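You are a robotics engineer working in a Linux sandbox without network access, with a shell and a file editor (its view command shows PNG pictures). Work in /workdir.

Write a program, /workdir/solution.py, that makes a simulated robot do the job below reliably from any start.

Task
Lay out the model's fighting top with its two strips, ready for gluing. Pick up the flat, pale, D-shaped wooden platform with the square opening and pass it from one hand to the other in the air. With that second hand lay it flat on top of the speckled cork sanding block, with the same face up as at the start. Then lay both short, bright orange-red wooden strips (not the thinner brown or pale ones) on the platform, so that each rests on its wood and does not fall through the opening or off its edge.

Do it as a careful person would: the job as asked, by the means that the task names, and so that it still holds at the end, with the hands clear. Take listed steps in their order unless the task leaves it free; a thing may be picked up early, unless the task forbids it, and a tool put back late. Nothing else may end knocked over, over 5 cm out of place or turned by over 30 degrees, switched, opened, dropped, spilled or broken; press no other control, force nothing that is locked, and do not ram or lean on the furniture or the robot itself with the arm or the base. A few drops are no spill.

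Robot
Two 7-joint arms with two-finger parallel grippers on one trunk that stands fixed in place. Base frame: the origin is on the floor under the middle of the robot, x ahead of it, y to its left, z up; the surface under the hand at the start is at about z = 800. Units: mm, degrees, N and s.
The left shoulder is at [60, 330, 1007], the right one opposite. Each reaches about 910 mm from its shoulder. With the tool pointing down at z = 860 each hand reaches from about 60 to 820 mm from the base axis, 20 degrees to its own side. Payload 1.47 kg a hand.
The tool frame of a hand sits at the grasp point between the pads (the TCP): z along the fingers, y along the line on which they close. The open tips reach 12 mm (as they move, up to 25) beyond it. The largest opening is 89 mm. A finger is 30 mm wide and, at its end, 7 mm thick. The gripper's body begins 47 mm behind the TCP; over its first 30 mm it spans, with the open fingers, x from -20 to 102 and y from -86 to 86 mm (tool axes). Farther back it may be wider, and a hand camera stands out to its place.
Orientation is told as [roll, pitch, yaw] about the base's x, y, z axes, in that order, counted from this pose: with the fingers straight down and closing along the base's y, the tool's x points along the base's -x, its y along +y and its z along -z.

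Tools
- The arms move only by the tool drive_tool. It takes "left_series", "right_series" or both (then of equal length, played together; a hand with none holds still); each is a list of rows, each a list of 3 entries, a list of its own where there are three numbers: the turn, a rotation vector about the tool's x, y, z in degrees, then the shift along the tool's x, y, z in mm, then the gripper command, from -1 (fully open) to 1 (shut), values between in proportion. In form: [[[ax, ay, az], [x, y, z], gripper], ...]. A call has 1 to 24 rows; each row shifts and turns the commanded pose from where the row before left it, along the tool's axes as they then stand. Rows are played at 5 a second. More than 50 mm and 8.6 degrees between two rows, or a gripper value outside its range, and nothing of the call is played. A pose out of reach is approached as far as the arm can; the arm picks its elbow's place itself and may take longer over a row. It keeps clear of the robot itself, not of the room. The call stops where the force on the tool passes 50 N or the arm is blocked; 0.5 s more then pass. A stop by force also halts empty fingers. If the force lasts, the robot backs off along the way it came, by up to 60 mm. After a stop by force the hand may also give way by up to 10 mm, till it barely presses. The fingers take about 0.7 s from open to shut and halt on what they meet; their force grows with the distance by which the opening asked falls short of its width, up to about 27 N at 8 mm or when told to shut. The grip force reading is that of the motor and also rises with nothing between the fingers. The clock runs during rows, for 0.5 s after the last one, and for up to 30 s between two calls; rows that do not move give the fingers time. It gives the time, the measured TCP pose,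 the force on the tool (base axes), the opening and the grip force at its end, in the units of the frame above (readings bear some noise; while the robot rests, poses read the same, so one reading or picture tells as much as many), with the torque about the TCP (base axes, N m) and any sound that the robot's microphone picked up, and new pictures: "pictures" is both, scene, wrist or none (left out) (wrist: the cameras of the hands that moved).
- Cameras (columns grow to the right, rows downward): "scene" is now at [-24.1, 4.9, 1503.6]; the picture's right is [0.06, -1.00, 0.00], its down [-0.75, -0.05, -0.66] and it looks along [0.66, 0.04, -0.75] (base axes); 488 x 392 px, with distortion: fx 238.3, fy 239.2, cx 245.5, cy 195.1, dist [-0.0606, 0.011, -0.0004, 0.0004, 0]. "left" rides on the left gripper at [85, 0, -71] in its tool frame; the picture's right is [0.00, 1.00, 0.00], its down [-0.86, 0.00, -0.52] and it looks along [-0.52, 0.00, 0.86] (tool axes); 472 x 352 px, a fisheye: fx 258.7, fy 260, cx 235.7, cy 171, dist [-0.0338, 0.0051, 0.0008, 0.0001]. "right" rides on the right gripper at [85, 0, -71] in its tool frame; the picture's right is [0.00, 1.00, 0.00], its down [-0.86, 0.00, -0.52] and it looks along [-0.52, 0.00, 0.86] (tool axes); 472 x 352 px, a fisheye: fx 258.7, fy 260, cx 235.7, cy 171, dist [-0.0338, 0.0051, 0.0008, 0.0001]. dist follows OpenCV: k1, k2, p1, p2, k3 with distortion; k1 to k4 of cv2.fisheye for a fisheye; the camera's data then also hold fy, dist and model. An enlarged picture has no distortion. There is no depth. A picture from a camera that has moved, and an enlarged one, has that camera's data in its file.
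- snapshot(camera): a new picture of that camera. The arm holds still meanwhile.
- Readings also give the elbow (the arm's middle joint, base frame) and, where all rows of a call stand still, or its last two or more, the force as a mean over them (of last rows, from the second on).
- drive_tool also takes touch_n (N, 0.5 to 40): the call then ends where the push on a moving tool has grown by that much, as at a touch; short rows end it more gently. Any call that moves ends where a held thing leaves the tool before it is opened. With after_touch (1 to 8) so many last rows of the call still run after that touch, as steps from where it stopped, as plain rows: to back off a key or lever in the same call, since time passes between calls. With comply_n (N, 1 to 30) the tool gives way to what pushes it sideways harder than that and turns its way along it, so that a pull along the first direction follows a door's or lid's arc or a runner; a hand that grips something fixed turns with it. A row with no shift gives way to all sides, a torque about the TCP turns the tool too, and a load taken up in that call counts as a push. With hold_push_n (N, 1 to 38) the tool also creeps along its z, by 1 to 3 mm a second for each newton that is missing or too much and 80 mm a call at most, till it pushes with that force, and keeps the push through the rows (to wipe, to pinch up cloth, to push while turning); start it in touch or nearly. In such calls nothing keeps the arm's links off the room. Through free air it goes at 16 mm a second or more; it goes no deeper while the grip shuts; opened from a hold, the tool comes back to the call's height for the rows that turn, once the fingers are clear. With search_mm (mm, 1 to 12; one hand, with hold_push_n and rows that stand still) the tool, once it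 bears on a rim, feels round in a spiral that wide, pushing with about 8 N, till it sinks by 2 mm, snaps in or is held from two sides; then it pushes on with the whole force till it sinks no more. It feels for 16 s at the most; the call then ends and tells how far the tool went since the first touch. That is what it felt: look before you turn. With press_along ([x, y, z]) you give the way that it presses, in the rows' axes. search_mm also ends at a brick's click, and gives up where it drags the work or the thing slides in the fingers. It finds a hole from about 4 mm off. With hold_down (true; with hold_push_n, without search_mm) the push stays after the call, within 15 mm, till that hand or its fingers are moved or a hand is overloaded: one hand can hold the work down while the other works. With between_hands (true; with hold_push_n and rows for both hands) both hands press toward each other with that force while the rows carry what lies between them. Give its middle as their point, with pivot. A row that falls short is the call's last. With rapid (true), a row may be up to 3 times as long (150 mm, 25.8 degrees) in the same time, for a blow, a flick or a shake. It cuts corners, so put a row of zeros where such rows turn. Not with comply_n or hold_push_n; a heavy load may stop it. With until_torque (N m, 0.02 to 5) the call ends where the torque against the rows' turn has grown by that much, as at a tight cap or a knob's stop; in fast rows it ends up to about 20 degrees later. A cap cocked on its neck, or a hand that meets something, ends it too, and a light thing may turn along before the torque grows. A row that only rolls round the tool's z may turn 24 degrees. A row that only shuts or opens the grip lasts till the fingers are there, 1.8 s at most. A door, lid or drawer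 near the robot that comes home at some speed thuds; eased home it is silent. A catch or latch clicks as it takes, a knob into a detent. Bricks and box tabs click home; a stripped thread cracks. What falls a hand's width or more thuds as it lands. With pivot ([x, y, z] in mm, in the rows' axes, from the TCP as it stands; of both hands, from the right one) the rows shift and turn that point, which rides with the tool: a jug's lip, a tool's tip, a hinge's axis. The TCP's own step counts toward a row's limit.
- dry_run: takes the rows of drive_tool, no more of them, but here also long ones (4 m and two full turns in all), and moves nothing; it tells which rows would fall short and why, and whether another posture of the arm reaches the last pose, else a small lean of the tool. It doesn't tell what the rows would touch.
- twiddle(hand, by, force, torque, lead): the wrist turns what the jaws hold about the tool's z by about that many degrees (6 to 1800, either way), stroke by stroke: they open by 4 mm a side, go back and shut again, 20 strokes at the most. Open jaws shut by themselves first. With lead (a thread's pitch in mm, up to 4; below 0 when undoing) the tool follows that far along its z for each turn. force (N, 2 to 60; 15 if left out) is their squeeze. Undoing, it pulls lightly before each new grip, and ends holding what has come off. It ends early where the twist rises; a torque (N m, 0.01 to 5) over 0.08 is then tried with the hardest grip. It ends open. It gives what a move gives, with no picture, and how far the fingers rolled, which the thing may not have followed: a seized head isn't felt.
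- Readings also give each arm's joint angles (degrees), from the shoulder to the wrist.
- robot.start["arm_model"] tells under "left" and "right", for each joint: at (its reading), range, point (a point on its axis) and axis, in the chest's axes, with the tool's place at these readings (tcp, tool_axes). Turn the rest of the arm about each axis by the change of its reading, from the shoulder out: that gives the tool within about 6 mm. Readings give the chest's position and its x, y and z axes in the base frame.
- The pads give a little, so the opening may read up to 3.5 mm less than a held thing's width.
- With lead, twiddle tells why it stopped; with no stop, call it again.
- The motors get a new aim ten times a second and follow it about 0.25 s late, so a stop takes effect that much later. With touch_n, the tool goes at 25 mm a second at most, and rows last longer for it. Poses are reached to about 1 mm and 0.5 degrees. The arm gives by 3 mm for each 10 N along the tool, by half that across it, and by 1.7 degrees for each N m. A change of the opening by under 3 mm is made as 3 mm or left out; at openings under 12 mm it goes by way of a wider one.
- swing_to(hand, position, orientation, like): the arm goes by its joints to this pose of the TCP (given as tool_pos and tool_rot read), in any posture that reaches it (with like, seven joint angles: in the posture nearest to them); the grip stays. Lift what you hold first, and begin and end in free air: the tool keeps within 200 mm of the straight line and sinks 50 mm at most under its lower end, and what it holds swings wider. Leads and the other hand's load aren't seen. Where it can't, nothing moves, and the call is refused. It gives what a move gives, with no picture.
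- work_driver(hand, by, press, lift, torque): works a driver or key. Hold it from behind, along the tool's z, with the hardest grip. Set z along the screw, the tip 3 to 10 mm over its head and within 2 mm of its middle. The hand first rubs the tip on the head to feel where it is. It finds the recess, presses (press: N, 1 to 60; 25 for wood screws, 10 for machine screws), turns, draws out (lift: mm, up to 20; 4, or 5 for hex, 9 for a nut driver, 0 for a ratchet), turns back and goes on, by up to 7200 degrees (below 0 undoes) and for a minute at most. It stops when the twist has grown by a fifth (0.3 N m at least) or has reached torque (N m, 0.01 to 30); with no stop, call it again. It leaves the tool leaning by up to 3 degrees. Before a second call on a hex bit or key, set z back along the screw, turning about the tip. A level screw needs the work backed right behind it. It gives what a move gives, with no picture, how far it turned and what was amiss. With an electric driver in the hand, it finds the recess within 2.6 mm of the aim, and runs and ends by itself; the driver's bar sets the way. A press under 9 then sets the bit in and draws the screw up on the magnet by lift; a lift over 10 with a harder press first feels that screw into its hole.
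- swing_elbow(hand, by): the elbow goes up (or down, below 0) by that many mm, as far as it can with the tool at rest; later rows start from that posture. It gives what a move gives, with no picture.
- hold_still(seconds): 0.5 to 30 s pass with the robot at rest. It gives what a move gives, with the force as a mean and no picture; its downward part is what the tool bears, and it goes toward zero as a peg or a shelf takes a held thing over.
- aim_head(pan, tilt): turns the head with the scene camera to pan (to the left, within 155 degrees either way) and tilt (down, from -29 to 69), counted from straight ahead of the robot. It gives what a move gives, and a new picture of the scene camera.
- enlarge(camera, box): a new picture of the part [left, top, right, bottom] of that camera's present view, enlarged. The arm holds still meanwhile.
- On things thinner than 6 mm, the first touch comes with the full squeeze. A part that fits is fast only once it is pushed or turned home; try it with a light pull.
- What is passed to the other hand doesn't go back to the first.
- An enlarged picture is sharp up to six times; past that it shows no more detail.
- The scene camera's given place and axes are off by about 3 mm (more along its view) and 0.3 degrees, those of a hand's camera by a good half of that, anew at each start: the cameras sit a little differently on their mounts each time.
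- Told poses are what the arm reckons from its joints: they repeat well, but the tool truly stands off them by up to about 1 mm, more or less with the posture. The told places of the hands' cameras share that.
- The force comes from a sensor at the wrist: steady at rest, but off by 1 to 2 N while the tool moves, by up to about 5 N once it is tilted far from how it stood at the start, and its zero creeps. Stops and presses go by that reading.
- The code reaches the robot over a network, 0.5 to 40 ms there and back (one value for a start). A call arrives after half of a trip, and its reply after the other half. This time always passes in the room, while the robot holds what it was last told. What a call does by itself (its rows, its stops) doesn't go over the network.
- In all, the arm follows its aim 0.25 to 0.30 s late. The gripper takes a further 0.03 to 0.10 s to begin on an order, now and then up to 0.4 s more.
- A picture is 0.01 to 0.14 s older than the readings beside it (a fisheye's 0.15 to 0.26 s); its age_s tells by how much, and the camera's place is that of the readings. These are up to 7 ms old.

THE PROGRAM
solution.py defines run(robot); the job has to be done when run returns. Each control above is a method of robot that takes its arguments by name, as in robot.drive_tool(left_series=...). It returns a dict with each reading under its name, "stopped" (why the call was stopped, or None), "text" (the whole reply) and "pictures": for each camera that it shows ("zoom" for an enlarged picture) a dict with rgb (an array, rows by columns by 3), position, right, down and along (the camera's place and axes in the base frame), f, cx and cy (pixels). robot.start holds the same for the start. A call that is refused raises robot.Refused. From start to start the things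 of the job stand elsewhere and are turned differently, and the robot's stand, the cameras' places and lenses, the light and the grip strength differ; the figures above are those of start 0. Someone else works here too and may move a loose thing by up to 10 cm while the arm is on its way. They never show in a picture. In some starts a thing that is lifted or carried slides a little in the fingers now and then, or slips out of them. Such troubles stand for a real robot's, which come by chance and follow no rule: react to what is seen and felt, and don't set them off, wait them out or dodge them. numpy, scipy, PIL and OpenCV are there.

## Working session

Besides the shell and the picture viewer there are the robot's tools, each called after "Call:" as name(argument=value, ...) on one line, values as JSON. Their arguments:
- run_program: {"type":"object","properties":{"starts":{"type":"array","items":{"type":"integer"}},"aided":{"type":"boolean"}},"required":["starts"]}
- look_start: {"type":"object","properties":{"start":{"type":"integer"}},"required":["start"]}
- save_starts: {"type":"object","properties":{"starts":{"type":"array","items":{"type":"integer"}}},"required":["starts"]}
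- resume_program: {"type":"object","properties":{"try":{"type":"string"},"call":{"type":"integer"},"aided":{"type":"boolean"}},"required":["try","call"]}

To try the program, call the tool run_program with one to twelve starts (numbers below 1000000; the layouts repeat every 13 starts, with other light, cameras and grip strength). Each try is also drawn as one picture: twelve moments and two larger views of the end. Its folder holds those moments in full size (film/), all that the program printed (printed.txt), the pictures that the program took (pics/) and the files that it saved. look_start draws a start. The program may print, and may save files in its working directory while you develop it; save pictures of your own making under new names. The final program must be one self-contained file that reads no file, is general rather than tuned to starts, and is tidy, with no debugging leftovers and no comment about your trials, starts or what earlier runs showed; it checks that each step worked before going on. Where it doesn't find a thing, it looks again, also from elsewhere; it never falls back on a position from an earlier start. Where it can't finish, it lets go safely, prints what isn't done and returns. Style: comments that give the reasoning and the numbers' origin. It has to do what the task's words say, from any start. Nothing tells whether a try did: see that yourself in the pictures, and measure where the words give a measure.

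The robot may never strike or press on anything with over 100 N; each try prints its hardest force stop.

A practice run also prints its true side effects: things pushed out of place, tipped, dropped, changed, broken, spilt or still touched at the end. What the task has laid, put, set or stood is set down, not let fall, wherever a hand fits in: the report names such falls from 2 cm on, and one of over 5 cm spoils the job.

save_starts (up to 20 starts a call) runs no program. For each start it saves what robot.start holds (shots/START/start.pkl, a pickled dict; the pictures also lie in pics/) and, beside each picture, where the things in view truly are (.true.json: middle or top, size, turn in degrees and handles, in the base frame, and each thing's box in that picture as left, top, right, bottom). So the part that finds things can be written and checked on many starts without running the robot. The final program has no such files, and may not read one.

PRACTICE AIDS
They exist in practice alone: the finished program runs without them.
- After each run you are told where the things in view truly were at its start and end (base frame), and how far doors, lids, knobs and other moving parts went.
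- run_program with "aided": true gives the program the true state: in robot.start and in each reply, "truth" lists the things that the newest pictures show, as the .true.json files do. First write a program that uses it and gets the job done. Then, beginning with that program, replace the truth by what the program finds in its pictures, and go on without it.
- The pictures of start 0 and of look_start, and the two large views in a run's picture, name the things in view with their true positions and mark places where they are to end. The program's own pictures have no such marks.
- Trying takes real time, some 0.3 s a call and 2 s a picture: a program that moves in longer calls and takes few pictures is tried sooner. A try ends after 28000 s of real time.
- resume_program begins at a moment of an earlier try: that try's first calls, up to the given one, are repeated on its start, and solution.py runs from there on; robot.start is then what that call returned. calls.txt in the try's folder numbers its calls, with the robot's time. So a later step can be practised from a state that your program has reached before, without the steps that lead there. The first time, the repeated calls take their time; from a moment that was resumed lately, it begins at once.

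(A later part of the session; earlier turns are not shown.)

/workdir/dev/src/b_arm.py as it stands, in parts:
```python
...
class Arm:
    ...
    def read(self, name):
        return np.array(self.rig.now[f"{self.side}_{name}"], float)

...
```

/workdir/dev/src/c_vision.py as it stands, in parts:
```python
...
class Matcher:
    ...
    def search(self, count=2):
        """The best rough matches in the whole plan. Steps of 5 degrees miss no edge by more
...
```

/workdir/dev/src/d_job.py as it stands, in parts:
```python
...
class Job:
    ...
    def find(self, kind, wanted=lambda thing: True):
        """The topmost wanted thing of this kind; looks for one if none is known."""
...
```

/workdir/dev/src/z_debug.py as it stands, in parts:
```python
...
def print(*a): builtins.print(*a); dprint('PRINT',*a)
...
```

Call:
run_program(starts=[64,77,90,61,74,65,66,67], aided=true)

```text
start 64: the program ran to its end; ended at 350 s after 376 calls; force stops 0; side effects: none; picture: runs/030_start64/film.png
truly, at the start (base frame, mm): fighting top middle [389.0, 573.0, 805.0], turned -135.0 degrees; sanding block middle [374.0, 408.0, 815.0], turned -120.0 degrees; notched trestletree middle [716.0, 500.0, 805.0], turned -105.0 degrees; notched trestletree middle [246.0, 368.0, 802.0], turned -34.0 degrees; walnut batten middle [462.0, 586.0, 804.0], turned -84.0 degrees; pin vice middle [339.0, 680.0, 810.0], turned 23.0 degrees; nail file middle [412.0, 694.0, 805.0], turned 33.0 degrees; empty zip bag middle [541.0, 585.0, 804.0], its own corners [[472.0, 622.0, 804.0], [530.0, 501.0, 804.0], [613.0, 540.0, 804.0], [556.0, 662.0, 804.0]], 100% lying open; glue tube middle [348.0, 710.0, 807.0], turned -96.0 degrees; glue tube cap middle [329.0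, 712.0, 810.0], turned -96.0 degrees; black bottle cap middle [398.0, 717.0, 807.0], turned -45.0 degrees; paper scrap middle [386.0, 738.0, 804.0], its own corners [[360.0, 729.0, 803.0], [397.0, 698.0, 803.0], [421.0, 758.0, 804.0], [385.0, 767.0, 806.0]], 100% lying open; lime strip middle [370.0, 769.0, 804.0], turned -164.0 degrees; narrow lime strip middle [395.0, 770.0, 804.0], turned -164.0 degrees; marker cap middle [303.0, 765.0, 807.0], turned -159.0 degrees; steel rule middle [311.0, 765.0, 803.0], turned -164.0 degrees
truly, at the end (base frame, mm): fighting top middle [375.0, 408.0, 832.0], turned 60.0 degrees; sanding block middle [374.0, 408.0, 815.0], turned -120.0 degrees; notched trestletree middle [356.0, 420.0, 835.0], turned -119.0 degrees; notched trestletree middle [397.0, 397.0, 835.0], turned -121.0 degrees
truly, parts that move: drill switch turns from -12 (shut) to 12 (open) degrees: -12 at the start, -12 to -12 on the way, -12 at the end; drill chuck turns from 0 (shut) to 360 (open) degrees: 0 at the start, 0 to 0 on the way, 0 at the end; drill quill slides from 0 (shut) to 30 (open) mm: -0 at the start, -0 to -0 on the way, -0 at the end; drill feed lever turns from 0 (shut) to 60 (open) degrees: -0 at the start, -0 to -0 on the way, -0 at the end; serving bobbin slides from 0 (shut) to 130 (open) mm: 0 at the start, 0 to 0 on the way, 0 at the end
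Trying again: no hand finds a way.
Trying again: no hand finds a way.
Done: the platform lies on the block with both strips on it.

start 77: the program ran to its end; ended at 478 s after 449 calls; force stops 0; side effects: none; picture: runs/030_start77/film.png
truly, at the start (base frame, mm): fighting top middle [389.0, 573.0, 805.0], turned -135.0 degrees; sanding block middle [374.0, 408.0, 815.0], turned -120.0 degrees; notched trestletree middle [716.0, 500.0, 805.0], turned -105.0 degrees; notched trestletree middle [246.0, 368.0, 802.0], turned -34.0 degrees; walnut batten middle [462.0, 586.0, 804.0], turned -84.0 degrees; pin vice middle [339.0, 680.0, 810.0], turned 23.0 degrees; glue tube cap middle [329.0, 712.0, 810.0], turned -96.0 degrees; glue tube middle [348.0, 710.0, 807.0], turned -96.0 degrees; nail file middle [412.0, 694.0, 805.0], turned 33.0 degrees; empty zip bag middle [541.0, 585.0, 804.0], its own corners [[472.0, 622.0, 804.0], [530.0, 501.0, 804.0], [613.0, 540.0, 804.0], [556.0, 662.0, 804.0]], 100% lying open; black bottle cap middle [398.0, 717.0, 807.0], turned -45.0 degrees; paper scrap middle [386.0, 738.0, 804.0], its own corners [[360.0, 729.0, 803.0], [397.0, 698.0, 803.0], [421.0, 758.0, 804.0], [385.0, 767.0, 806.0]], 100% lying open; marker cap middle [303.0, 765.0, 807.0], turned -159.0 degrees; steel rule middle [311.0, 765.0, 803.0], turned -164.0 degrees; lime strip middle [370.0, 769.0, 804.0], turned -164.0 degrees; narrow lime strip middle [395.0, 770.0, 804.0], turned -164.0 degrees
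truly, at the end (base frame, mm): fighting top middle [372.0, 404.0, 832.0], turned 60.0 degrees; sanding block middle [374.0, 408.0, 815.0], turned -120.0 degrees; notched trestletree middle [395.0, 394.0, 835.0], turned 60.0 degrees; notched trestletree middle [352.0, 418.0, 835.0], turned -120.0 degrees
truly, parts that move: drill switch turns from -12 (shut) to 12 (open) degrees: -12 at the start, -12 to -12 on the way, -12 at the end; drill chuck turns from 0 (shut) to 360 (open) degrees: 0 at the start, 0 to 0 on the way, 0 at the end; drill quill slides from 0 (shut) to 30 (open) mm: -0 at the start, -0 to -0 on the way, -0 at the end; drill feed lever turns from 0 (shut) to 60 (open) degrees: -0 at the start, -0 to -0 on the way, -0 at the end; serving bobbin slides from 0 (shut) to 130 (open) mm: 0 at the start, 0 to 0 on the way, 0 at the end
Trying again: the left hand didn't arrive (out of reach).
Trying again: the right hand didn't arrive (out of reach).
Trying again: the right hand didn't arrive (out of reach).
Trying again: the left hand missed the strip.
Trying again: the strip isn't where it was.
Done: the platform lies on the block with both strips on it.

start 90: the program ran to its end; ended at 386 s after 406 calls; force stops 0; side effects: none; picture: runs/030_start90/film.png
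truly, at the start (base frame, mm): fighting top middle [389.0, 573.0, 805.0], turned -135.0 degrees; sanding block middle [374.0, 408.0, 815.0], turned -120.0 degrees; notched trestletree middle [716.0, 500.0, 805.0], turned -105.0 degrees; notched trestletree middle [246.0, 368.0, 802.0], turned -34.0 degrees; marker cap middle [303.0, 765.0, 807.0], turned -159.0 degrees; glue tube cap middle [329.0, 712.0, 810.0], turned -96.0 degrees; steel rule middle [311.0, 765.0, 803.0], turned -164.0 degrees; pin vice middle [339.0, 680.0, 810.0], turned 23.0 degrees; glue tube middle [348.0, 710.0, 807.0], turned -96.0 degrees; flat marker middle [355.0, 785.0, 807.0], turned -159.0 degrees; lime strip middle [370.0, 769.0, 804.0], turned -164.0 degrees; paper scrap middle [386.0, 738.0, 804.0], its own corners [[360.0, 729.0, 803.0], [397.0, 698.0, 803.0], [421.0, 758.0, 804.0], [385.0, 767.0, 806.0]], 100% lying open; black bottle cap middle [398.0, 717.0, 807.0], turned -45.0 degrees; narrow lime strip middle [395.0, 770.0, 804.0], turned -164.0 degrees; nail file middle [412.0, 694.0, 805.0], turned 33.0 degrees; thread hank middle [396.0, 831.0, 804.0], turned -45.0 degrees
truly, at the end (base frame, mm): fighting top middle [372.0, 408.0, 832.0], turned 60.0 degrees; sanding block middle [374.0, 408.0, 815.0], turned -120.0 degrees; notched trestletree middle [394.0, 397.0, 835.0], turned -121.0 degrees; notched trestletree middle [354.0, 421.0, 835.0], turned -119.0 degrees
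truly, parts that move: drill switch turns from -12 (shut) to 12 (open) degrees: -12 at the start, -12 to -12 on the way, -12 at the end; drill chuck turns from 0 (shut) to 360 (open) degrees: 0 at the start, 0 to 0 on the way, 0 at the end; drill quill slides from 0 (shut) to 30 (open) mm: -0 at the start, -0 to -0 on the way, -0 at the end; drill feed lever turns from 0 (shut) to 60 (open) degrees: -0 at the start, -0 to -0 on the way, -0 at the end; serving bobbin slides from 0 (shut) to 130 (open) mm: 0 at the start, 0 to 0 on the way, 0 at the end
Trying again: no hand finds a way.
Trying again: no hand finds a way.
Trying again: the left hand missed the strip.
Trying again: the strip isn't where it was.
Done: the platform lies on the block with both strips on it.

start 61: the program ran to its end; ended at 263 s after 177 calls; force stops 0; side effects: none; picture: runs/030_start61/film.png
truly, at the start (base frame, mm): fighting top middle [483.0, 621.0, 805.0], turned -41.0 degrees; sanding block middle [374.0, 303.0, 815.0], turned 90.0 degrees; notched trestletree middle [786.0, 495.0, 805.0], turned -158.0 degrees; notched trestletree middle [123.0, 467.0, 802.0], turned 171.0 degrees; marker cap middle [339.0, 730.0, 807.0], turned -159.0 degrees; steel rule middle [347.0, 729.0, 803.0], turned -164.0 degrees; glue tube cap middle [365.0, 677.0, 810.0], turned -96.0 degrees; pin vice middle [375.0, 645.0, 810.0], turned 23.0 degrees; glue tube middle [384.0, 675.0, 807.0], turned -96.0 degrees; flat marker middle [391.0, 750.0, 807.0], turned -159.0 degrees; lime strip middle [406.0, 734.0, 804.0], turned -164.0 degrees; pencil middle [230.0, 937.0, 804.0], turned -41.0 degrees; paper scrap middle [422.0, 703.0, 804.0], its own corners [[396.0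, 693.0, 803.0], [432.0, 662.0, 803.0], [457.0, 722.0, 804.0], [421.0, 731.0, 806.0]], 100% lying open; narrow lime strip middle [430.0, 735.0, 804.0], turned -164.0 degrees; black bottle cap middle [434.0, 682.0, 807.0], turned -45.0 degrees; thread hank middle [431.0, 795.0, 804.0], turned -45.0 degrees
truly, at the end (base frame, mm): fighting top middle [375.0, 303.0, 832.0], turned -90.0 degrees; sanding block middle [374.0, 303.0, 815.0], turned 90.0 degrees; notched trestletree middle [398.0, 300.0, 835.0], turned 91.0 degrees; notched trestletree middle [352.0, 300.0, 835.0], turned 89.0 degrees; pencil middle [230.0, 937.0, 804.0], turned -41.0 degrees
truly, parts that move: drill switch turns from -12 (shut) to 12 (open) degrees: -12 at the start, -12 to -12 on the way, -12 at the end; drill quill slides from 0 (shut) to 30 (open) mm: -0 at the start, -0 to -0 on the way, -0 at the end; drill chuck turns from 0 (shut) to 360 (open) degrees: 0 at the start, 0 to 0 on the way, 0 at the end; vice knob turns from 0 (shut) to 2160 (open) degrees: 0 at the start, 0 to 0 on the way, 0 at the end; vice jaw slides from 0 (shut) to 18 (open) mm: 0 at the start, 0 to 0 on the way, 0 at the end; sanding disc turns from 0 (shut) to 360 (open) degrees: 0 at the start, 0 to 0 on the way, 0 at the end; sander switch turns from -12 (shut) to 12 (open) degrees: -12 at the start, -12 to -12 on the way, -12 at the end
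Done: the platform lies on the block with both strips on it.

start 74: the program ran to its end; ended at 292 s after 211 calls; force stops 0; side effects: none; picture: runs/030_start74/film.png
truly, at the start (base frame, mm): fighting top middle [483.0, 621.0, 805.0], turned -41.0 degrees; sanding block middle [374.0, 303.0, 815.0], turned 90.0 degrees; notched trestletree middle [786.0, 495.0, 805.0], turned -158.0 degrees; notched trestletree middle [123.0, 467.0, 802.0], turned 171.0 degrees; pin vice middle [375.0, 645.0, 810.0], turned 23.0 degrees; walnut batten middle [497.0, 551.0, 804.0], turned -84.0 degrees; glue tube cap middle [364.0, 677.0, 810.0], turned -96.0 degrees; glue tube middle [383.0, 675.0, 807.0], turned -96.0 degrees; nail file middle [447.0, 658.0, 805.0], turned 33.0 degrees; black bottle cap middle [434.0, 682.0, 807.0], turned -45.0 degrees; paper scrap middle [422.0, 703.0, 804.0], its own corners [[396.0, 693.0, 803.0], [432.0, 663.0, 803.0], [457.0, 723.0, 804.0], [421.0, 731.0, 806.0]], 100% lying open; empty zip bag middle [577.0, 549.0, 804.0], its own corners [[508.0, 587.0, 804.0], [565.0, 465.0, 804.0], [649.0, 505.0, 804.0], [591.0, 627.0, 804.0]], 100% lying open; marker cap middle [338.0, 730.0, 807.0], turned -159.0 degrees; steel rule middle [346.0, 729.0, 803.0], turned -164.0 degrees; lime strip middle [405.0, 734.0, 804.0], turned -164.0 degrees; narrow lime strip middle [430.0, 735.0, 804.0], turned -164.0 degrees
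truly, at the end (base frame, mm): fighting top middle [374.0, 303.0, 832.0], turned -89.0 degrees; sanding block middle [374.0, 303.0, 815.0], turned 90.0 degrees; notched trestletree middle [398.0, 303.0, 835.0], turned 91.0 degrees; notched trestletree middle [351.0, 301.0, 835.0], turned 89.0 degrees
truly, parts that move: drill switch turns from -12 (shut) to 12 (open) degrees: -12 at the start, -12 to -12 on the way, -12 at the end; drill quill slides from 0 (shut) to 30 (open) mm: -0 at the start, -0 to -0 on the way, -0 at the end; drill chuck turns from 0 (shut) to 360 (open) degrees: 0 at the start, 0 to 0 on the way, 0 at the end
Trying again: the right hand didn't arrive (out of reach).
Done: the platform lies on the block with both strips on it.

start 65: the program ran to its end; ended at 244 s after 322 calls; force stops 0; side effects: none; picture: runs/030_start65/film.png
truly, at the start (base frame, mm): fighting top middle [822.0, 140.0, 805.0], turned 86.0 degrees; sanding block middle [507.0, 55.0, 815.0], turned 39.0 degrees; notched trestletree middle [732.0, -151.0, 805.0], turned -131.0 degrees; notched trestletree middle [413.0, 328.0, 802.0], turned 162.0 degrees; pin vice middle [721.0, 241.0, 810.0], turned -22.0 degrees; glue tube cap middle [736.0, 271.0, 810.0], turned -141.0 degrees; glue tube middle [748.0, 256.0, 807.0], turned -141.0 degrees; marker cap middle [755.0, 326.0, 807.0], turned 156.0 degrees; steel rule middle [761.0, 320.0, 803.0], turned 151.0 degrees; black bottle cap middle [789.0, 225.0, 807.0], turned -90.0 degrees; nail file middle [782.0, 199.0, 805.0], turned -12.0 degrees; paper scrap middle [795.0, 248.0, 804.0], its own corners [[770.0, 260.0, 803.0], [774.0, 213.0, 803.0], [834.0, 238.0, 804.0], [815.0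, 269.0, 806.0]], 100% lying open; lime strip middle [806.0, 282.0, 804.0], turned 151.0 degrees; flat marker middle [807.0, 303.0, 807.0], turned 156.0 degrees; narrow lime strip middle [824.0, 265.0, 804.0], turned 151.0 degrees; thread hank middle [867.0, 307.0, 804.0], turned -90.0 degrees
truly, at the end (base frame, mm): fighting top middle [506.0, 56.0, 832.0], turned -141.0 degrees; sanding block middle [507.0, 55.0, 815.0], turned 39.0 degrees; notched trestletree middle [519.0, 37.0, 835.0], turned -142.0 degrees; notched trestletree middle [490.0, 72.0, 835.0], turned -141.0 degrees
truly, parts that move: drill switch turns from -12 (shut) to 12 (open) degrees: -12 at the start, -12 to -12 on the way, -12 at the end; drill quill slides from 0 (shut) to 30 (open) mm: -0 at the start, -0 to -0 on the way, -0 at the end; drill feed lever turns from 0 (shut) to 60 (open) degrees: -0 at the start, -0 to -0 on the way, -0 at the end; drill chuck turns from 0 (shut) to 360 (open) degrees: 0 at the start, 0 to 0 on the way, 0 at the end
Done: the platform lies on the block with both strips on it.

start 66: the program ran to its end; ended at 236 s after 162 calls; force stops 0; side effects: none; picture: runs/030_start66/film.png
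truly, at the start (base frame, mm): fighting top middle [731.0, 97.0, 805.0], turned -86.0 degrees; sanding block middle [432.0, 45.0, 815.0], turned 147.0 degrees; notched trestletree middle [782.0, -160.0, 805.0], turned 97.0 degrees; notched trestletree middle [550.0, -52.0, 802.0], turned -150.0 degrees; pin vice middle [671.0, 191.0, 810.0], turned -22.0 degrees; glue tube middle [698.0, 206.0, 807.0], turned -141.0 degrees; marker cap middle [705.0, 276.0, 807.0], turned 156.0 degrees; steel rule middle [711.0, 270.0, 803.0], turned 151.0 degrees; black bottle cap middle [739.0, 175.0, 807.0], turned -90.0 degrees; nail file middle [732.0, 149.0, 805.0], turned -12.0 degrees; paper scrap middle [745.0, 198.0, 804.0], its own corners [[720.0, 210.0, 803.0], [724.0, 163.0, 803.0], [784.0, 188.0, 804.0], [765.0, 219.0, 806.0]], 100% lying open; lime strip middle [756.0, 232.0, 804.0], turned 151.0 degrees; flat marker middle [757.0, 253.0, 807.0], turned 156.0 degrees; narrow lime strip middle [774.0, 215.0, 804.0], turned 151.0 degrees; cotton rag middle [690.0, -398.0, 801.0], its own corners [[614.0, -344.0, 801.0], [615.0, -346.0, 803.0], [765.0, -348.0, 802.0], [764.0, -347.0, 801.0]], 52% lying open
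truly, at the end (base frame, mm): fighting top middle [431.0, 48.0, 832.0], turned 147.0 degrees; sanding block middle [432.0, 45.0, 815.0], turned 147.0 degrees; notched trestletree middle [445.0, 67.0, 835.0], turned -33.0 degrees; notched trestletree middle [419.0, 27.0, 835.0], turned -33.0 degrees
truly, parts that move: sanding disc turns from 0 (shut) to 360 (open) degrees: 0 at the start, 0 to 0 on the way, 0 at the end; vice knob turns from 0 (shut) to 2160 (open) degrees: 0 at the start, 0 to 0 on the way, 0 at the end; drill switch turns from -12 (shut) to 12 (open) degrees: -12 at the start, -12 to -12 on the way, -12 at the end; drill quill slides from 0 (shut) to 30 (open) mm: -0 at the start, -0 to -0 on the way, -0 at the end; drill feed lever turns from 0 (shut) to 60 (open) degrees: -0 at the start, -0 to -0 on the way, -0 at the end
Done: the platform lies on the block with both strips on it.

start 67: the program ran to its end; ended at 279 s after 198 calls; force stops 0; side effects: none; picture: runs/030_start67/film.png
truly, at the start (base frame, mm): fighting top middle [831.0, 97.0, 805.0], turned -86.0 degrees; sanding block middle [570.0, -103.0, 815.0], turned -10.0 degrees; notched trestletree middle [745.0, -197.0, 805.0], turned -6.0 degrees; notched trestletree middle [491.0, 46.0, 802.0], turned -115.0 degrees; pin vice middle [771.0, 191.0, 810.0], turned -22.0 degrees
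truly, at the end (base frame, mm): fighting top middle [570.0, -106.0, 832.0], turned 171.0 degrees; sanding block middle [570.0, -103.0, 815.0], turned -10.0 degrees; notched trestletree middle [565.0, -131.0, 835.0], turned -10.0 degrees; notched trestletree middle [571.0, -83.0, 835.0], turned 172.0 degrees
truly, parts that move: drill switch turns from -12 (shut) to 12 (open) degrees: -12 at the start, -12 to -12 on the way, -12 at the end; drill chuck turns from 0 (shut) to 360 (open) degrees: 0 at the start, 0 to 0 on the way, 0 at the end; drill quill slides from 0 (shut) to 30 (open) mm: -0 at the start, -0 to -0 on the way, -0 at the end; drill feed lever turns from 0 (shut) to 60 (open) degrees: -0 at the start, -0 to -0 on the way, -0 at the end
Trying again: the right hand missed the strip.
Trying again: the strip isn't where it was.
Done: the platform lies on the block with both strips on it.
```

```bash
cd /workdir; for s in 77 90 67; do echo == $s; grep -B17 -A1 "missed the strip" runs/030_start$s/debug.txt | grep -v blob | cut -c1-200; grep -A25 "isn't where" runs/030_start$s/debug.txt | grep "SIGHT.*strip" | head -2| cut -c1-200; done
```

```text
== 77
<< approach ('left', ('carry', 0, 10))
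>> measure left ('strip', array([718.7, 499.6, 804.5]), 73.9)
361 snapshot {'camera': 'left'}
362 enlarge {'camera': 'left', 'box': [145, 96, 324, 258]}
   SIGHT left strip 65 [717.5 501.2 804.5] 75.1 s1.00 err [ 1.5  1.2 -2. ] 0.1 tilt 0
363 t345 l 5 p [718.8 506.6 858.9] r [  -0.   10. -105.] q [-164  -54  133   69   31   64   47] ez 1147 w 19.6 F [ 0.3 -0.1 -0.4] 
>> lower Stance(point=array([718.8, 506. , 829. ]), yaw=75.09031164811377, lean=10)
364 t347 l 7 p [718.9 505.7 834.9] r [   0.   10. -105.] q [-164  -55  135   71   31   60   47] ez 1141 w 19.6 F [ 0.5 -0.1 -0.2] 
365 t349 l 10 p [719.1 505.6 830.8] r [   0.   10. -105.] q [-164  -56  135   71   31   60   47] ez 1139 w 19.6 F [ 0.4 -0.1  0.2] TOUCH
366 t350 l 2 p [719.1 505.6 830.8] r [   0.   10. -105.] q [-164  -56  135   71   31   60   47] ez 1139 w 19.6 F [ 0.6  0.2 -0.3] 
367 t351 l 7 p [719.  505.5 830.8] r [   0.   10. -105.] q [-164  -56  134   71   31   60   47] ez 1140 w 19.6 F [0.6 0.1 0.2] TOUCH
368 t352 l 2 p [719.1 505.5 830.8] r [   0.   10. -105.] q [-164  -56  134   71   31   60   47] ez 1140 w 19.6 F [ 0.7  0.  -0.4] 
<< lower 1.7885947215647775
369 t353 l 3 p [718.7 506.6 830.4] r [  -0.   10. -104.] q [-165  -56  135   71   31   61   47] ez 1138 w 19.6 F [0.8 0.7 1.7] 
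>> take left ('carry', 0, 10) ('strip', array([717.5, 501.2, 804.5]), 75.1)
370 t355 l 1 p [718.5 506.5 829.8] r [  -0.   10. -104.] q [-165  -56  135   71   31   61   47] ez 1138 w 0.0 F [ 0.5 -0.4  0.3] 
371 t356 l 1 p [718.1 507.1 830.7] r [  -0.   10. -104.] q [-165  -56  135   71   31   61   47] ez 1138 w 19.6 F [-0.2  1.   1.6] 
PRINT Trying again: the left hand missed the strip.
>> back_off
   SIGHT scene strip 230 [680.3 461.2 804.5] 70.7 s1.00 err [ 2.3 -0.8 -2. ] -1.3 tilt 0
   SIGHT scene strip 65 [679.9 461.1 804.5] 70.2 s1.00 err [ 1.9 -0.9 -2. ] -1.8 tilt 0
== 90
320 t269 l 24 p [688.1 497.8 895. ] r [  -0.   10. -106.] q [-157  -46  128   79   29   63   44] ez 1183 w 88.9 F [ 0.3 -0.4 -0.1] 
321 t272 l 4 p [712.8 502.5 883.7] r [   0.   10. -106.] q [-162  -52  130   71   31   65   45] ez 1160 w 88.9 F [ 0.  -0.1 -0.3] 
<< approach ('left', ('carry', 0, 10))
>> measure left ('strip', array([711.9, 498.2, 804.5]), 73.8)
322 snapshot {'camera': 'left'}
323 enlarge {'camera': 'left', 'box': [145, 96, 324, 258]}
   SIGHT left strip 65 [717.1 499.7 804.5] 75.2 s1.00 err [ 1.1 -0.3 -2. ] 0.2 tilt 0
324 t273 l 5 p [718.8 504.3 859.1] r [  -0.   10. -105.] q [-163  -55  131   69   33   64   46] ez 1144 w 20.0 F [ 0.1 -0.4 -0.1] 
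>> lower Stance(point=array([718.4, 504.5, 829. ]), yaw=75.2231990179334, lean=10)
325 t275 l 7 p [718.  505.  834.9] r [  -0.   10. -105.] q [-162  -57  131   71   34   62   46] ez 1136 w 20.0 F [ 0.3 -0.2  0. ] 
326 t277 l 10 p [718.4 504.6 830.3] r [   0.   10. -105.] q [-162  -57  131   71   35   61   45] ez 1134 w 20.0 F [-0.6 -0.1  0.3] TOUCH
327 t278 l 2 p [718.5 504.6 830.3] r [   0.   10. -105.] q [-162  -57  131   71   35   61   45] ez 1134 w 20.0 F [-0.3 -0.2  0. ] 
<< lower 1.2885947215647775
328 t279 l 3 p [718.6 504.5 830.3] r [  -0.   10. -105.] q [-162  -57  131   71   34   61   46] ez 1134 w 20.0 F [-0.1 -0.1  2.2] 
>> take left ('carry', 0, 10) ('strip', array([717.1, 499.7, 804.5]), 75.2)
329 t281 l 1 p [718.3 504.5 829.4] r [  -0.   10. -105.] q [-162  -57  131   71   35   61   46] ez 1134 w 0.0 F [-1.3  0.   1.9] 
330 t282 l 1 p [718.4 504.5 830.5] r [   0.   10. -105.] q [-162  -57  131   71   35   61   46] ez 1134 w 19.5 F [-0.5  0.4  2.7] 
PRINT Trying again: the left hand missed the strip.
>> back_off
   SIGHT scene strip 230 [765.7 538.3 804.5] 79.0 s1.00 err [-4.3 -1.7 -2. ] -1.0 tilt 0
   SIGHT scene strip 65 [765.9 537.6 804.5] 78.8 s1.00 err [-4.1 -2.4 -2. ] -1.2 tilt 0
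== 67
111 t157 r 23 p [489.3  51.5 893.6] r [   0.   10. -116.] q [-91 -28 125 107  36  50 -47] ez 1249 w 88.7 F [ 0.3 -0.5  0.1] 
112 t159 r 4 p [489.3  50.5 884.1] r [   0.   10. -116.] q [-92 -29 126 108  37  49 -47] ez 1246 w 88.7 F [ 0.  -0.5  0.2] 
<< approach ('right', ('carry', 0, 10))
>> measure right ('strip', array([486.7,  47.2, 804.5]), 63.9)
113 snapshot {'camera': 'right'}
114 enlarge {'camera': 'right', 'box': [144, 91, 322, 259]}
   SIGHT right strip 65 [493.5  46.4 804.5] 65.3 s1.00 err [2.5 0.4 1. ] 0.3 tilt 0
115 t160 r 5 p [495.7  51.4 858.6] r [  -0.   10. -115.] q [-95 -32 128 107  40  49 -51] ez 1234 w 19.6 F [-0.3 -0.6 -0.1] 
>> lower Stance(point=array([495.5,  50.9, 829. ]), yaw=65.27624192924783, lean=10)
116 t162 r 7 p [495.2  51.4 835.4] r [   0.   10. -115.] q [-97 -34 131 108  42  45 -52] ez 1229 w 19.6 F [ 0.1 -0.4  0. ] 
117 t165 r 11 p [495.4  51.5 827.5] r [   0.   10. -115.] q [-97 -35 132 108  43  44 -53] ez 1226 w 19.6 F [-0.2 -0.2  0.6] TOUCH
118 t166 r 2 p [495.5  51.6 827.5] r [   0.   10. -115.] q [-97 -35 132 108  43  44 -53] ez 1226 w 19.6 F [ 0.1 -0.6  0.2] 
<< lower -1.511405278435177
119 t167 r 3 p [495.7  51.  827.6] r [   0.   10. -115.] q [-97 -34 132 108  43  44 -54] ez 1227 w 19.6 F [0.3 1.2 2.5] 
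>> take right ('carry', 0, 10) ('strip', array([493.5,  46.4, 804.5]), 65.3)
120 t168 r 1 p [494.8  49.6 826.9] r [   0.   10. -115.] q [-97 -34 132 109  43  44 -54] ez 1226 w 0.0 F [-0.6 -1.5  1.4] 
121 t169 r 1 p [495.3  50.  827.6] r [   0.   10. -115.] q [-97 -34 132 108  43  44 -53] ez 1227 w 20.0 F [-0.5 -1.7  3. ] 
PRINT Trying again: the right hand missed the strip.
>> back_off
   SIGHT scene strip 230 [ 585.1 -134.2  804.5] 170.2 s1.00 err [ 21.1  -3.2 -32. ] -0.8 tilt 0
   SIGHT scene strip 230 [503.2 134.4 804.5] 58.5 s1.00 err [-3.8  1.4  1. ] -0.5 tilt 0
```

```bash
cd /workdir; for s in 64 90 77; do echo == $s; awk '/^>> lay_strip/{exit} 1' runs/030_start$s/debug.txt | grep -E "^>> (fetch|put_aside|take|lay_pl)|laying_cost|PRINT|^<< appr" | cut -c1-120 | uniq -c; done
```

```text
== 64
      1 << approach ('right', None)
      1 >> fetch_platform ('block', array([374.4, 408. , 830. ]), np.float64(60.2))
      1    laying_cost right  0.5
      1    laying_cost left  3.5
      1 << approach ('left', ('carry', 180, 20))
      1 >> take left ('carry', 180, 20) ('platform', array([390. , 571.2, 804.5]), np.float64(225.1))
      1 >> put_aside left 
      1 << approach ('left', (array([436.7, 266.9, 803. ]), -129.50396428762832))
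      1 >> fetch_platform ('block', array([374.4, 408. , 830. ]), np.float64(60.2))
      1    laying_cost right  0.5
      1    laying_cost left  3.5
      1 << approach ('left', ('pass', 180, 58))
      1 >> take left ('pass', 180, 58) ('platform', array([438.8, 266.6, 803. ]), np.float64(-129.0))
      1    laying_cost right [441.2 250.2 886.9] 100.0
      1    laying_cost right [445.4 251.9 886.9] 100.0
      1    laying_cost right [441.2 220.2 886.9] 100.0
      1    laying_cost right [471.2 250.2 886.9] 100.0
      1    laying_cost right [471.2 220.2 886.9] 100.0
      1    laying_cost right [475.4 221.9 886.9] 100.0
      1    laying_cost right [475.4 251.9 886.9] 100.0
      1    laying_cost right [436.7 249.6 886.9] 100.0
      1    laying_cost right [501.2 250.2 886.9] 100.0
      1    laying_cost right [436.7 219.6 886.9] 100.0
      1    laying_cost right [471.2 190.2 886.9] 100.0
      1    laying_cost right [445.4 221.9 886.9] 100.0
      1 << approach ('left', (array([436.7, 266.9, 875. ]), -255))
      1 >> lay_platform
      1 PRINT Trying again: no hand finds a way.
      1 >> lay_platform
      1 PRINT Trying again: no hand finds a way.
      1 >> put_aside right
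      1 << approach ('right', (array([436.7, 236.9, 803. ]), 56.39091275631793))
      1 >> lay_platform
      1 << approach ('right', ('carry', 0, 45))
      1 >> take right ('carry', 0, 45) ('platform', array([436.7, 236.9, 803. ]), np.float64(57.7))
      1 << approach ('right', (array([374.4, 408. , 833. ]), np.float64(60.15978477482526)))
== 90
      1 << approach ('right', None)
      1 >> fetch_platform ('block', array([371.4, 407.7, 830. ]), np.float64(59.7))
      1    laying_cost right  0.5
      1    laying_cost left  3.9
      1 << approach ('left', ('carry', 180, 20))
      1 >> take left ('carry', 180, 20) ('platform', array([389.3, 572.3, 804.5]), np.float64(225.0))
      1 >> put_aside left 
      1 << approach ('left', (array([428.4, 278. , 803. ]), -128.04130359498345))
      1 >> fetch_platform ('block', array([371.4, 407.7, 830. ]), np.float64(59.7))
      1    laying_cost right  0.5
      1    laying_cost left  3.9
      1 << approach ('left', ('pass', 180, 58))
      1 >> take left ('pass', 180, 58) ('platform', array([429.3, 277. , 803. ]), np.float64(-127.8))
      1    laying_cost right [432.9 261.3 886.9] 100.0
      1    laying_cost right [437.1 263.  886.9] 100.0
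      1    laying_cost right [432.9 231.3 886.9] 100.0
      1    laying_cost right [462.9 261.3 886.9] 100.0
      1    laying_cost right [467.1 233.  886.9] 100.0
      1    laying_cost right [462.9 231.3 886.9] 100.0
      1    laying_cost right [467.1 263.  886.9] 100.0
      1    laying_cost right [428.4 260.7 886.9] 100.0
      1    laying_cost right [492.9 261.3 886.9] 100.0
      1    laying_cost right [462.9 201.3 886.9] 100.0
      1    laying_cost right [428.4 230.7 886.9] 100.0
      1    laying_cost right [492.9 231.3 886.9] 100.0
      1 << approach ('left', (array([428.4, 278. , 875. ]), -255))
      1 >> lay_platform
      1 PRINT Trying again: no hand finds a way.
      1 >> lay_platform
      1 PRINT Trying again: no hand finds a way.
      1 >> put_aside right
      1 << approach ('right', (array([428.4, 248. , 803. ]), 57.482786263815086))
      1 >> lay_platform
      1 << approach ('right', ('carry', 0, 45))
      1 >> take right ('carry', 0, 45) ('platform', array([424.9, 247.8, 803. ]), np.float64(56.9))
      1 << approach ('right', (array([371.4, 407.7, 833. ]), np.float64(59.70338288331479)))
== 77
      1 << approach ('right', None)
      1 >> fetch_platform ('block', array([373.2, 406.6, 830. ]), np.float64(59.7))
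      1    laying_cost right  0.5
      1    laying_cost left  3.7
      1 << approach ('left', ('carry', 180, 20))
      1 >> take left ('carry', 180, 20) ('platform', array([390.2, 573.3, 804.5]), np.float64(224.9))
      1 >> put_aside left 
      1 << approach ('left', (array([424.5, 282.3, 803. ]), -127.46202753975848))
      1 >> fetch_platform ('block', array([373.2, 406.6, 830. ]), np.float64(59.7))
      1    laying_cost right  0.5
      1    laying_cost left  3.7
      1 << approach ('left', ('pass', 180, 58))
      1 >> take left ('pass', 180, 58) ('platform', array([425.9, 281.7, 803. ]), np.float64(-127.5))
      1    laying_cost right [429.  265.5 886.9] 100.0
      1    laying_cost right [433.2 267.2 886.9] 100.0
      1    laying_cost right [429.  235.5 886.9] 100.0
      1    laying_cost right [459.  265.5 886.9] 100.0
      1    laying_cost right [463.2 267.2 886.9] 100.0
      1    laying_cost right [463.2 237.2 886.9] 100.0
      1    laying_cost right [459.  235.5 886.9] 100.0
      1    laying_cost right [424.5 264.9 886.9] 100.0
      1    laying_cost right [459.  205.5 886.9] 100.0
      1    laying_cost right [489.  265.5 886.9] 100.0
      1    laying_cost right [424.5 234.9 886.9] 100.0
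      1    laying_cost right [489.  235.5 886.9] 100.0
      1 << approach ('left', (array([424.5, 282.3, 875. ]), -255))
      1 PRINT Trying again: the left hand didn't arrive (out of reach).
      1 >> lay_platform
      1 PRINT Trying again: the right hand didn't arrive (out of reach).
      1 >> put_aside right
      1 << approach ('right', (array([424.5, 282.3, 803. ]), 59.241718755171796))
      1 >> lay_platform
      1 PRINT Trying again: the right hand didn't arrive (out of reach).
      1 >> lay_platform
      1 << approach ('right', None)
      1 << approach ('right', ('carry', 0, 55))
      1 >> take right ('carry', 0, 55) ('platform', array([423.4, 284.1, 804.5]), np.float64(60.3))
      1 << approach ('right', (array([371.9, 404.8, 833. ]), np.float64(59.62991922135848)))
```

```bash
cd /workdir; cat dev/takes.py; cat > dev/takes2.py <<'E'
import sys,re,glob
for d in sorted(sum([glob.glob(f'runs/{r}_start*/debug.txt') for r in sys.argv[1:]],[])):
    L=open(d).read().split('\n')
    for i,l in enumerate(L):
        m=re.match(r">> take (\w+) \('carry', (\d+), (\d+)\) \('strip'",l)
        if m:
            g=lambda s:re.search(r"p \[(.*?)\] r \[(.*?)\].* w ([\d.]+) F \[(.*?)\]",s)
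            a,b=g(L[i-1]),g(L[i+1]); 
            h=next(x for x in L[i::-1] if x.startswith('<< lower'))
            s=next(x for x in L[i::-1] if 'SIGHT' in x)
            if not(a and b): continue
            c=g(L[i+2])
            print(d.split('/')[1],m[1][0],'lean',m[3],'h %.1f'%float(h.split()[-1]),'z',a[1].split()[2],b[1].split()[2],'F',a[4].split()[2],b[4].split()[2],'w',b[3],c[3] if c else '', s[s.find('err'):][:34] if 'err' in s else '')
E
python3 dev/takes2.py 028 029 030 | sort -k4,4n -s
```

```text
import re,glob,sys,numpy as np,collections
S=collections.defaultdict(list)
for run in sorted(r for p in sys.argv[1:] for r in glob.glob(p)):
    try: L=open(run+'/debug.txt').read().split('\n')
    except: continue
    for i,l in enumerate(L):
        m=re.match(r">> take (\w+) \('carry', (\S+), (\d+)\) \('strip'",l)
        if m:
            P=lambda s: np.array(re.search(r' p \[(.*?)\]',s)[1].split(),float)
            F=lambda s: np.array(re.search(r' F \[(.*?)\]',s)[1].split(),float)
            a,b=L[i-1],L[i+1]; low=float(L[i-2].split()[-1]) if 'lower' in L[i-2] else 99
            S[int(m[3])].append((run[5:],m[1][0],round(low,1),round(P(b)[2]-P(a)[2],1),round(F(b)[2]-F(a)[2],1),float(re.search(r' w (\S+)',b)[1])))
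for k in sorted(S):
    v=S[k]; print('lean',k,len(v),'widths',collections.Counter(x[5] for x in v))
    for x in v:
        if abs(x[3])>0.45 or abs(x[4])>1 or not 4.4<x[5]<5.6: print('   ',x)
028_start0 l lean 10 h -1.5 z 827.5 826.9 F 2.7 1.9 w 4.7 4.7 err [ 1.7 -0.6  1. ] 0.3 tilt 0
028_start0 r lean 10 h 1.9 z 830.9 830.6 F 2.3 1.5 w 5.2 5.2 err [-0.   0.4 -2. ] 0.2 tilt 0
028_start3 r lean 10 h -0.7 z 828.4 828. F 2.3 2.1 w 5.1 5.1 err [2.3 1.7 1. ] -0.5 tilt 0
028_start3 r lean 10 h -0.3 z 828.7 828.2 F 2.7 2. w 5.1 5.1 err [-0.1 -2.2 -2. ] -0.1 tilt 0
028_start4 l lean 10 h -1.6 z 827.3 827.1 F 2.4 2.7 w 5.3 5.3 err [ 0.7 -1.5  1. ] 0.2 tilt 0
028_start6 r lean 10 h 1.7 z 830.7 830.5 F 2.8 2.7 w 5.2 5.2 err [-0.  -0.7 -2. ] 0.2 tilt 0
028_start64 l lean 10 h 1.6 z 830.6 830.2 F 2.5 2.6 w 4.7 4.7 err [-1.1 -0.4 -2. ] 0.3 tilt 0
029_start34 r lean 10 h -1.7 z 827.3 826.9 F 2.4 2. w 4.7 4.7 err [0.8 3.4 1. ] -0.3 tilt 0
029_start36 r lean 10 h 0.3 z 829.7 829.3 F 2.2 1.8 w 4.8 4.8 err [ 2.  -0.9 -2. ] 0.5 tilt 0
029_start36 l lean 10 h -1.5 z 827.4 827. F 2.3 2.5 w 5.2 5.2 err [ 1.  -1.2  1. ] -0.2 tilt 0
029_start36 l lean 10 h -1.4 z 827.5 827.3 F 2.4 2.8 w 4.8 4.8 err [ 1.4 -1.5  1. ] -0.0 tilt 0
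029_start37 r lean 10 h -1.7 z 827.3 826.8 F 3. 2.3 w 5.3 5.3 err [-0.4  2.   1. ] 0.3 tilt 0
029_start37 r lean 10 h -2.1 z 826.9 826.5 F 3.2 1.3 w 0.0 19.6 err [-0.2  1.2  1. ] -0.8 tilt 180
029_start37 r lean 10 h -1.8 z 827.1 826.7 F 3.4 2.1 w 5.3 4.8 err [-0.1  1.6  1. ] 0.3 tilt 180
029_start40 l lean 10 h -1.4 z 827.7 827.3 F 2.9 2.2 w 4.7 4.7 err [-0.8  1.5  1. ] -0.2 tilt 0
029_start40 r lean 10 h 2.3 z 831.3 830.9 F 2.2 1.9 w 4.7 4.7 err [ 0.6 -1.8 -2. ] 0.6 tilt 0
029_start40 l lean 10 h -1.5 z 827.5 827.1 F 3. 2.9 w 4.7 4.7 err [2.1 1.7 1. ] 0.5 tilt 0
029_start42 r lean 10 h -1.3 z 827.6 827.2 F 2.4 2.1 w 4.9 4.9 err [1.2 2.8 1. ] -0.2 tilt 0
029_start42 r lean 10 h 1.5 z 830.2 828.8 F 1.2 0. w 5.1 4.9 err [ 1.1 -0.6 -1. ] 0.1 tilt 171
029_start43 l lean 10 h -1.3 z 827.7 827.2 F 2.5 2.8 w 4.7 4.7 err [1.9 4.8 1. ] 0.2 tilt 0
029_start43 r lean 10 h 2.4 z 831.2 830.8 F 1.8 1.5 w 4.7 4.7 err [ 1.2  0.  -2. ] 0.6 tilt 0
029_start43 l lean 10 h -1.5 z 827.5 827.2 F 2.6 2. w 4.7 4.7 err [4.1 3.1 1. ] 0.0 tilt 0
029_start44 r lean 10 h -1.3 z 827.7 827.3 F 2.4 2.1 w 5.2 5.2 err [0.6 1.7 1. ] -0.3 tilt 0
029_start44 r lean 10 h -1.2 z 827.5 827.1 F 2.3 1.8 w 4.8 4.8 err [ 2.1 -0.9  1. ] -0.1 tilt 0
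029_start45 r lean 10 h -2.6 z 826.3 826. F 2.1 2.4 w 4.9 4.9 err [2.2 2.  1. ] 0.3 tilt 0
029_start45 r lean 10 h 0.5 z 829.4 829.2 F 1.9 2.9 w 5.2 5.2 err [ 0.7 -3.3 -2. ] 0.2 tilt 0
029_start45 r lean 10 h 0.4 z 829.1 828.6 F 1.7 1.8 w 4.9 4.9 err [ 3.3 -0.6 -1. ] 1.1 tilt 5
029_start46 l lean 10 h -1.5 z 827.5 827.2 F 2.8 2.7 w 5.3 5.3 err [ 0.7 -3.2  1. ] -0.4 tilt 0
029_start46 l lean 10 h -1.2 z 827.8 827.3 F 2.8 2.5 w 4.8 4.8 err [ 2.  -2.9  1. ] -0.0 tilt 0
030_start64 l lean 10 h 1.1 z 830. 829.5 F 2.5 1.8 w 5.3 5.3 err [ 2.4 -1.1 -2. ] 0.4 tilt 0
030_start65 r lean 10 h 1.3 z 830.4 830. F 1.3 1.6 w 5.2 4.9 err [ 0.2  1.1 -2. ] -0.4 tilt 0
030_start65 l lean 10 h -1.6 z 827.2 826.9 F 3. 2.9 w 4.9 4.9 err [ 0.8 -1.1  1. ] 0.1 tilt 0
030_start66 r lean 10 h -1.7 z 827.3 827.1 F 2.3 2. w 4.8 4.8 err [3.2 0.7 1. ] -0.7 tilt 0
030_start66 r lean 10 h 1.4 z 830.5 830.2 F 2.3 2. w 4.8 4.8 err [ 0.  -0.5 -2. ] 0.5 tilt 0
030_start67 r lean 10 h -1.5 z 827.6 826.9 F 2.5 1.4 w 0.0 20.0 err [2.5 0.4 1. ] 0.3 tilt 0
030_start67 r lean 10 h 1.2 z 830.1 829.7 F 2.1 1.7 w 5.2 5.2 err [ 0.5 -2.9 -2. ] 0.7 tilt 0
030_start67 r lean 10 h -1.2 z 827.7 827.4 F 2.5 2.5 w 5.2 5.2 err [3.  0.3 1. ] 0.3 tilt 0
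030_start77 l lean 10 h 1.8 z 830.4 829.8 F 1.7 0.3 w 0.0 19.6 err [ 1.5  1.2 -2. ] 0.1 tilt 0
030_start77 l lean 10 h 1.5 z 830.4 829.9 F 1.6 2.1 w 4.8 4.8 err [-0.6 -0.4 -2. ] -0.7 tilt 0
030_start90 l lean 10 h 1.3 z 830.3 829.4 F 2.2 1.9 w 0.0 19.5 err [ 1.1 -0.3 -2. ] 0.2 tilt 0
028_start4 r lean 20 h 1.1 z 831.4 831.1 F 2. 1.6 w 4.8 4.8 err [-0.7 -0.1 -2. ] 0.2 tilt 0
028_start6 l lean 20 h -1.2 z 829.2 828.8 F 2.2 2. w 4.8 4.8 err [ 1.1 -3.2  1. ] 0.1 tilt 0
028_start64 l lean 20 h -1.8 z 828.5 828.5 F 3. 3.1 w 4.7 4.7 err [0.9 1.2 1. ] -0.2 tilt 0
029_start34 r lean 20 h 1.0 z 831.5 831. F 1.9 1.7 w 4.7 4.7 err [ 3.   1.6 -2. ] 0.1 tilt 0
029_start34 r lean 20 h 0.9 z 831.2 830.7 F 2.3 1.8 w 4.7 4.7 err [ 3.1  1.6 -2. ] -0.5 tilt 0
029_start37 r lean 20 h 1.2 z 831.5 831.1 F 2.2 1.7 w 4.8 4.8 err [ 0.  -0.2 -2. ] -0.4 tilt 0
029_start42 r lean 20 h 1.7 z 832. 831.6 F 2.2 2. w 4.9 4.9 err [ 1.   0.7 -2. ] 0.4 tilt 0
030_start64 l lean 20 h -1.8 z 828.5 828.1 F 3.4 2. w 5.3 5.3 err [1.  1.4 1. ] -0.2 tilt 0
030_start90 l lean 20 h -1.6 z 828.7 828.3 F 2.9 1.9 w 5.2 5.2 err [-0.1  0.7  1. ] -0.3 tilt 0
030_start90 l lean 20 h 1.2 z 831.6 831.2 F 2.2 1.8 w 4.7 4.7 err [ 1.3 -1.3 -2. ] 0.4 tilt 0
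028_start61 l lean 33 h 1.1 z 832. 831.6 F 2.2 2.6 w 5.1 5.1 err [ 0.1  0.3 -2. ] 0.2 tilt 0
030_start61 l lean 33 h 1.3 z 832.2 832. F 2.8 2.9 w 5.1 5.1 err [ 0.4  0.3 -2. ] 0.1 tilt 0
030_start74 l lean 33 h 5.2 z 836.1 835.7 F 2.1 2.8 w 5.3 5.3 err [ 2.2 -0.5 -2. ] -0.2 tilt 0
029_start46 r lean 46 h 1.5 z 831.4 831. F 1.7 2.2 w 4.8 4.8 err [-1.6 -1.3 -2. ] -0.3 tilt 0
030_start77 r lean 46 h -2.3 z 827.5 827.2 F 2.7 3.1 w 4.8 4.8 err [ 0.7 -0.5  1. ] -0.5 tilt 0
028_start61 l lean 60 h -1.4 z 825.6 825.3 F 4.7 4.4 w 4.8 4.8 err [-0.7 -0.5  1. ] 0.4 tilt 0
029_start44 r lean 60 h 1.2 z 828.3 828.3 F 1.9 2.5 w 4.8 4.8 err [-0.  -1.7 -2. ] 0.1 tilt 0
030_start61 l lean 60 h -1.7 z 825.4 825.4 F 4.8 4.2 w 4.8 4.8 err [-0.8 -0.4  1. ] 0.4 tilt 0
030_start74 l lean 60 h -2.7 z 824.2 824. F 4.9 4.3 w 5.3 5.3 err [-2.4 -0.8  1. ] 0.1 tilt 0
```

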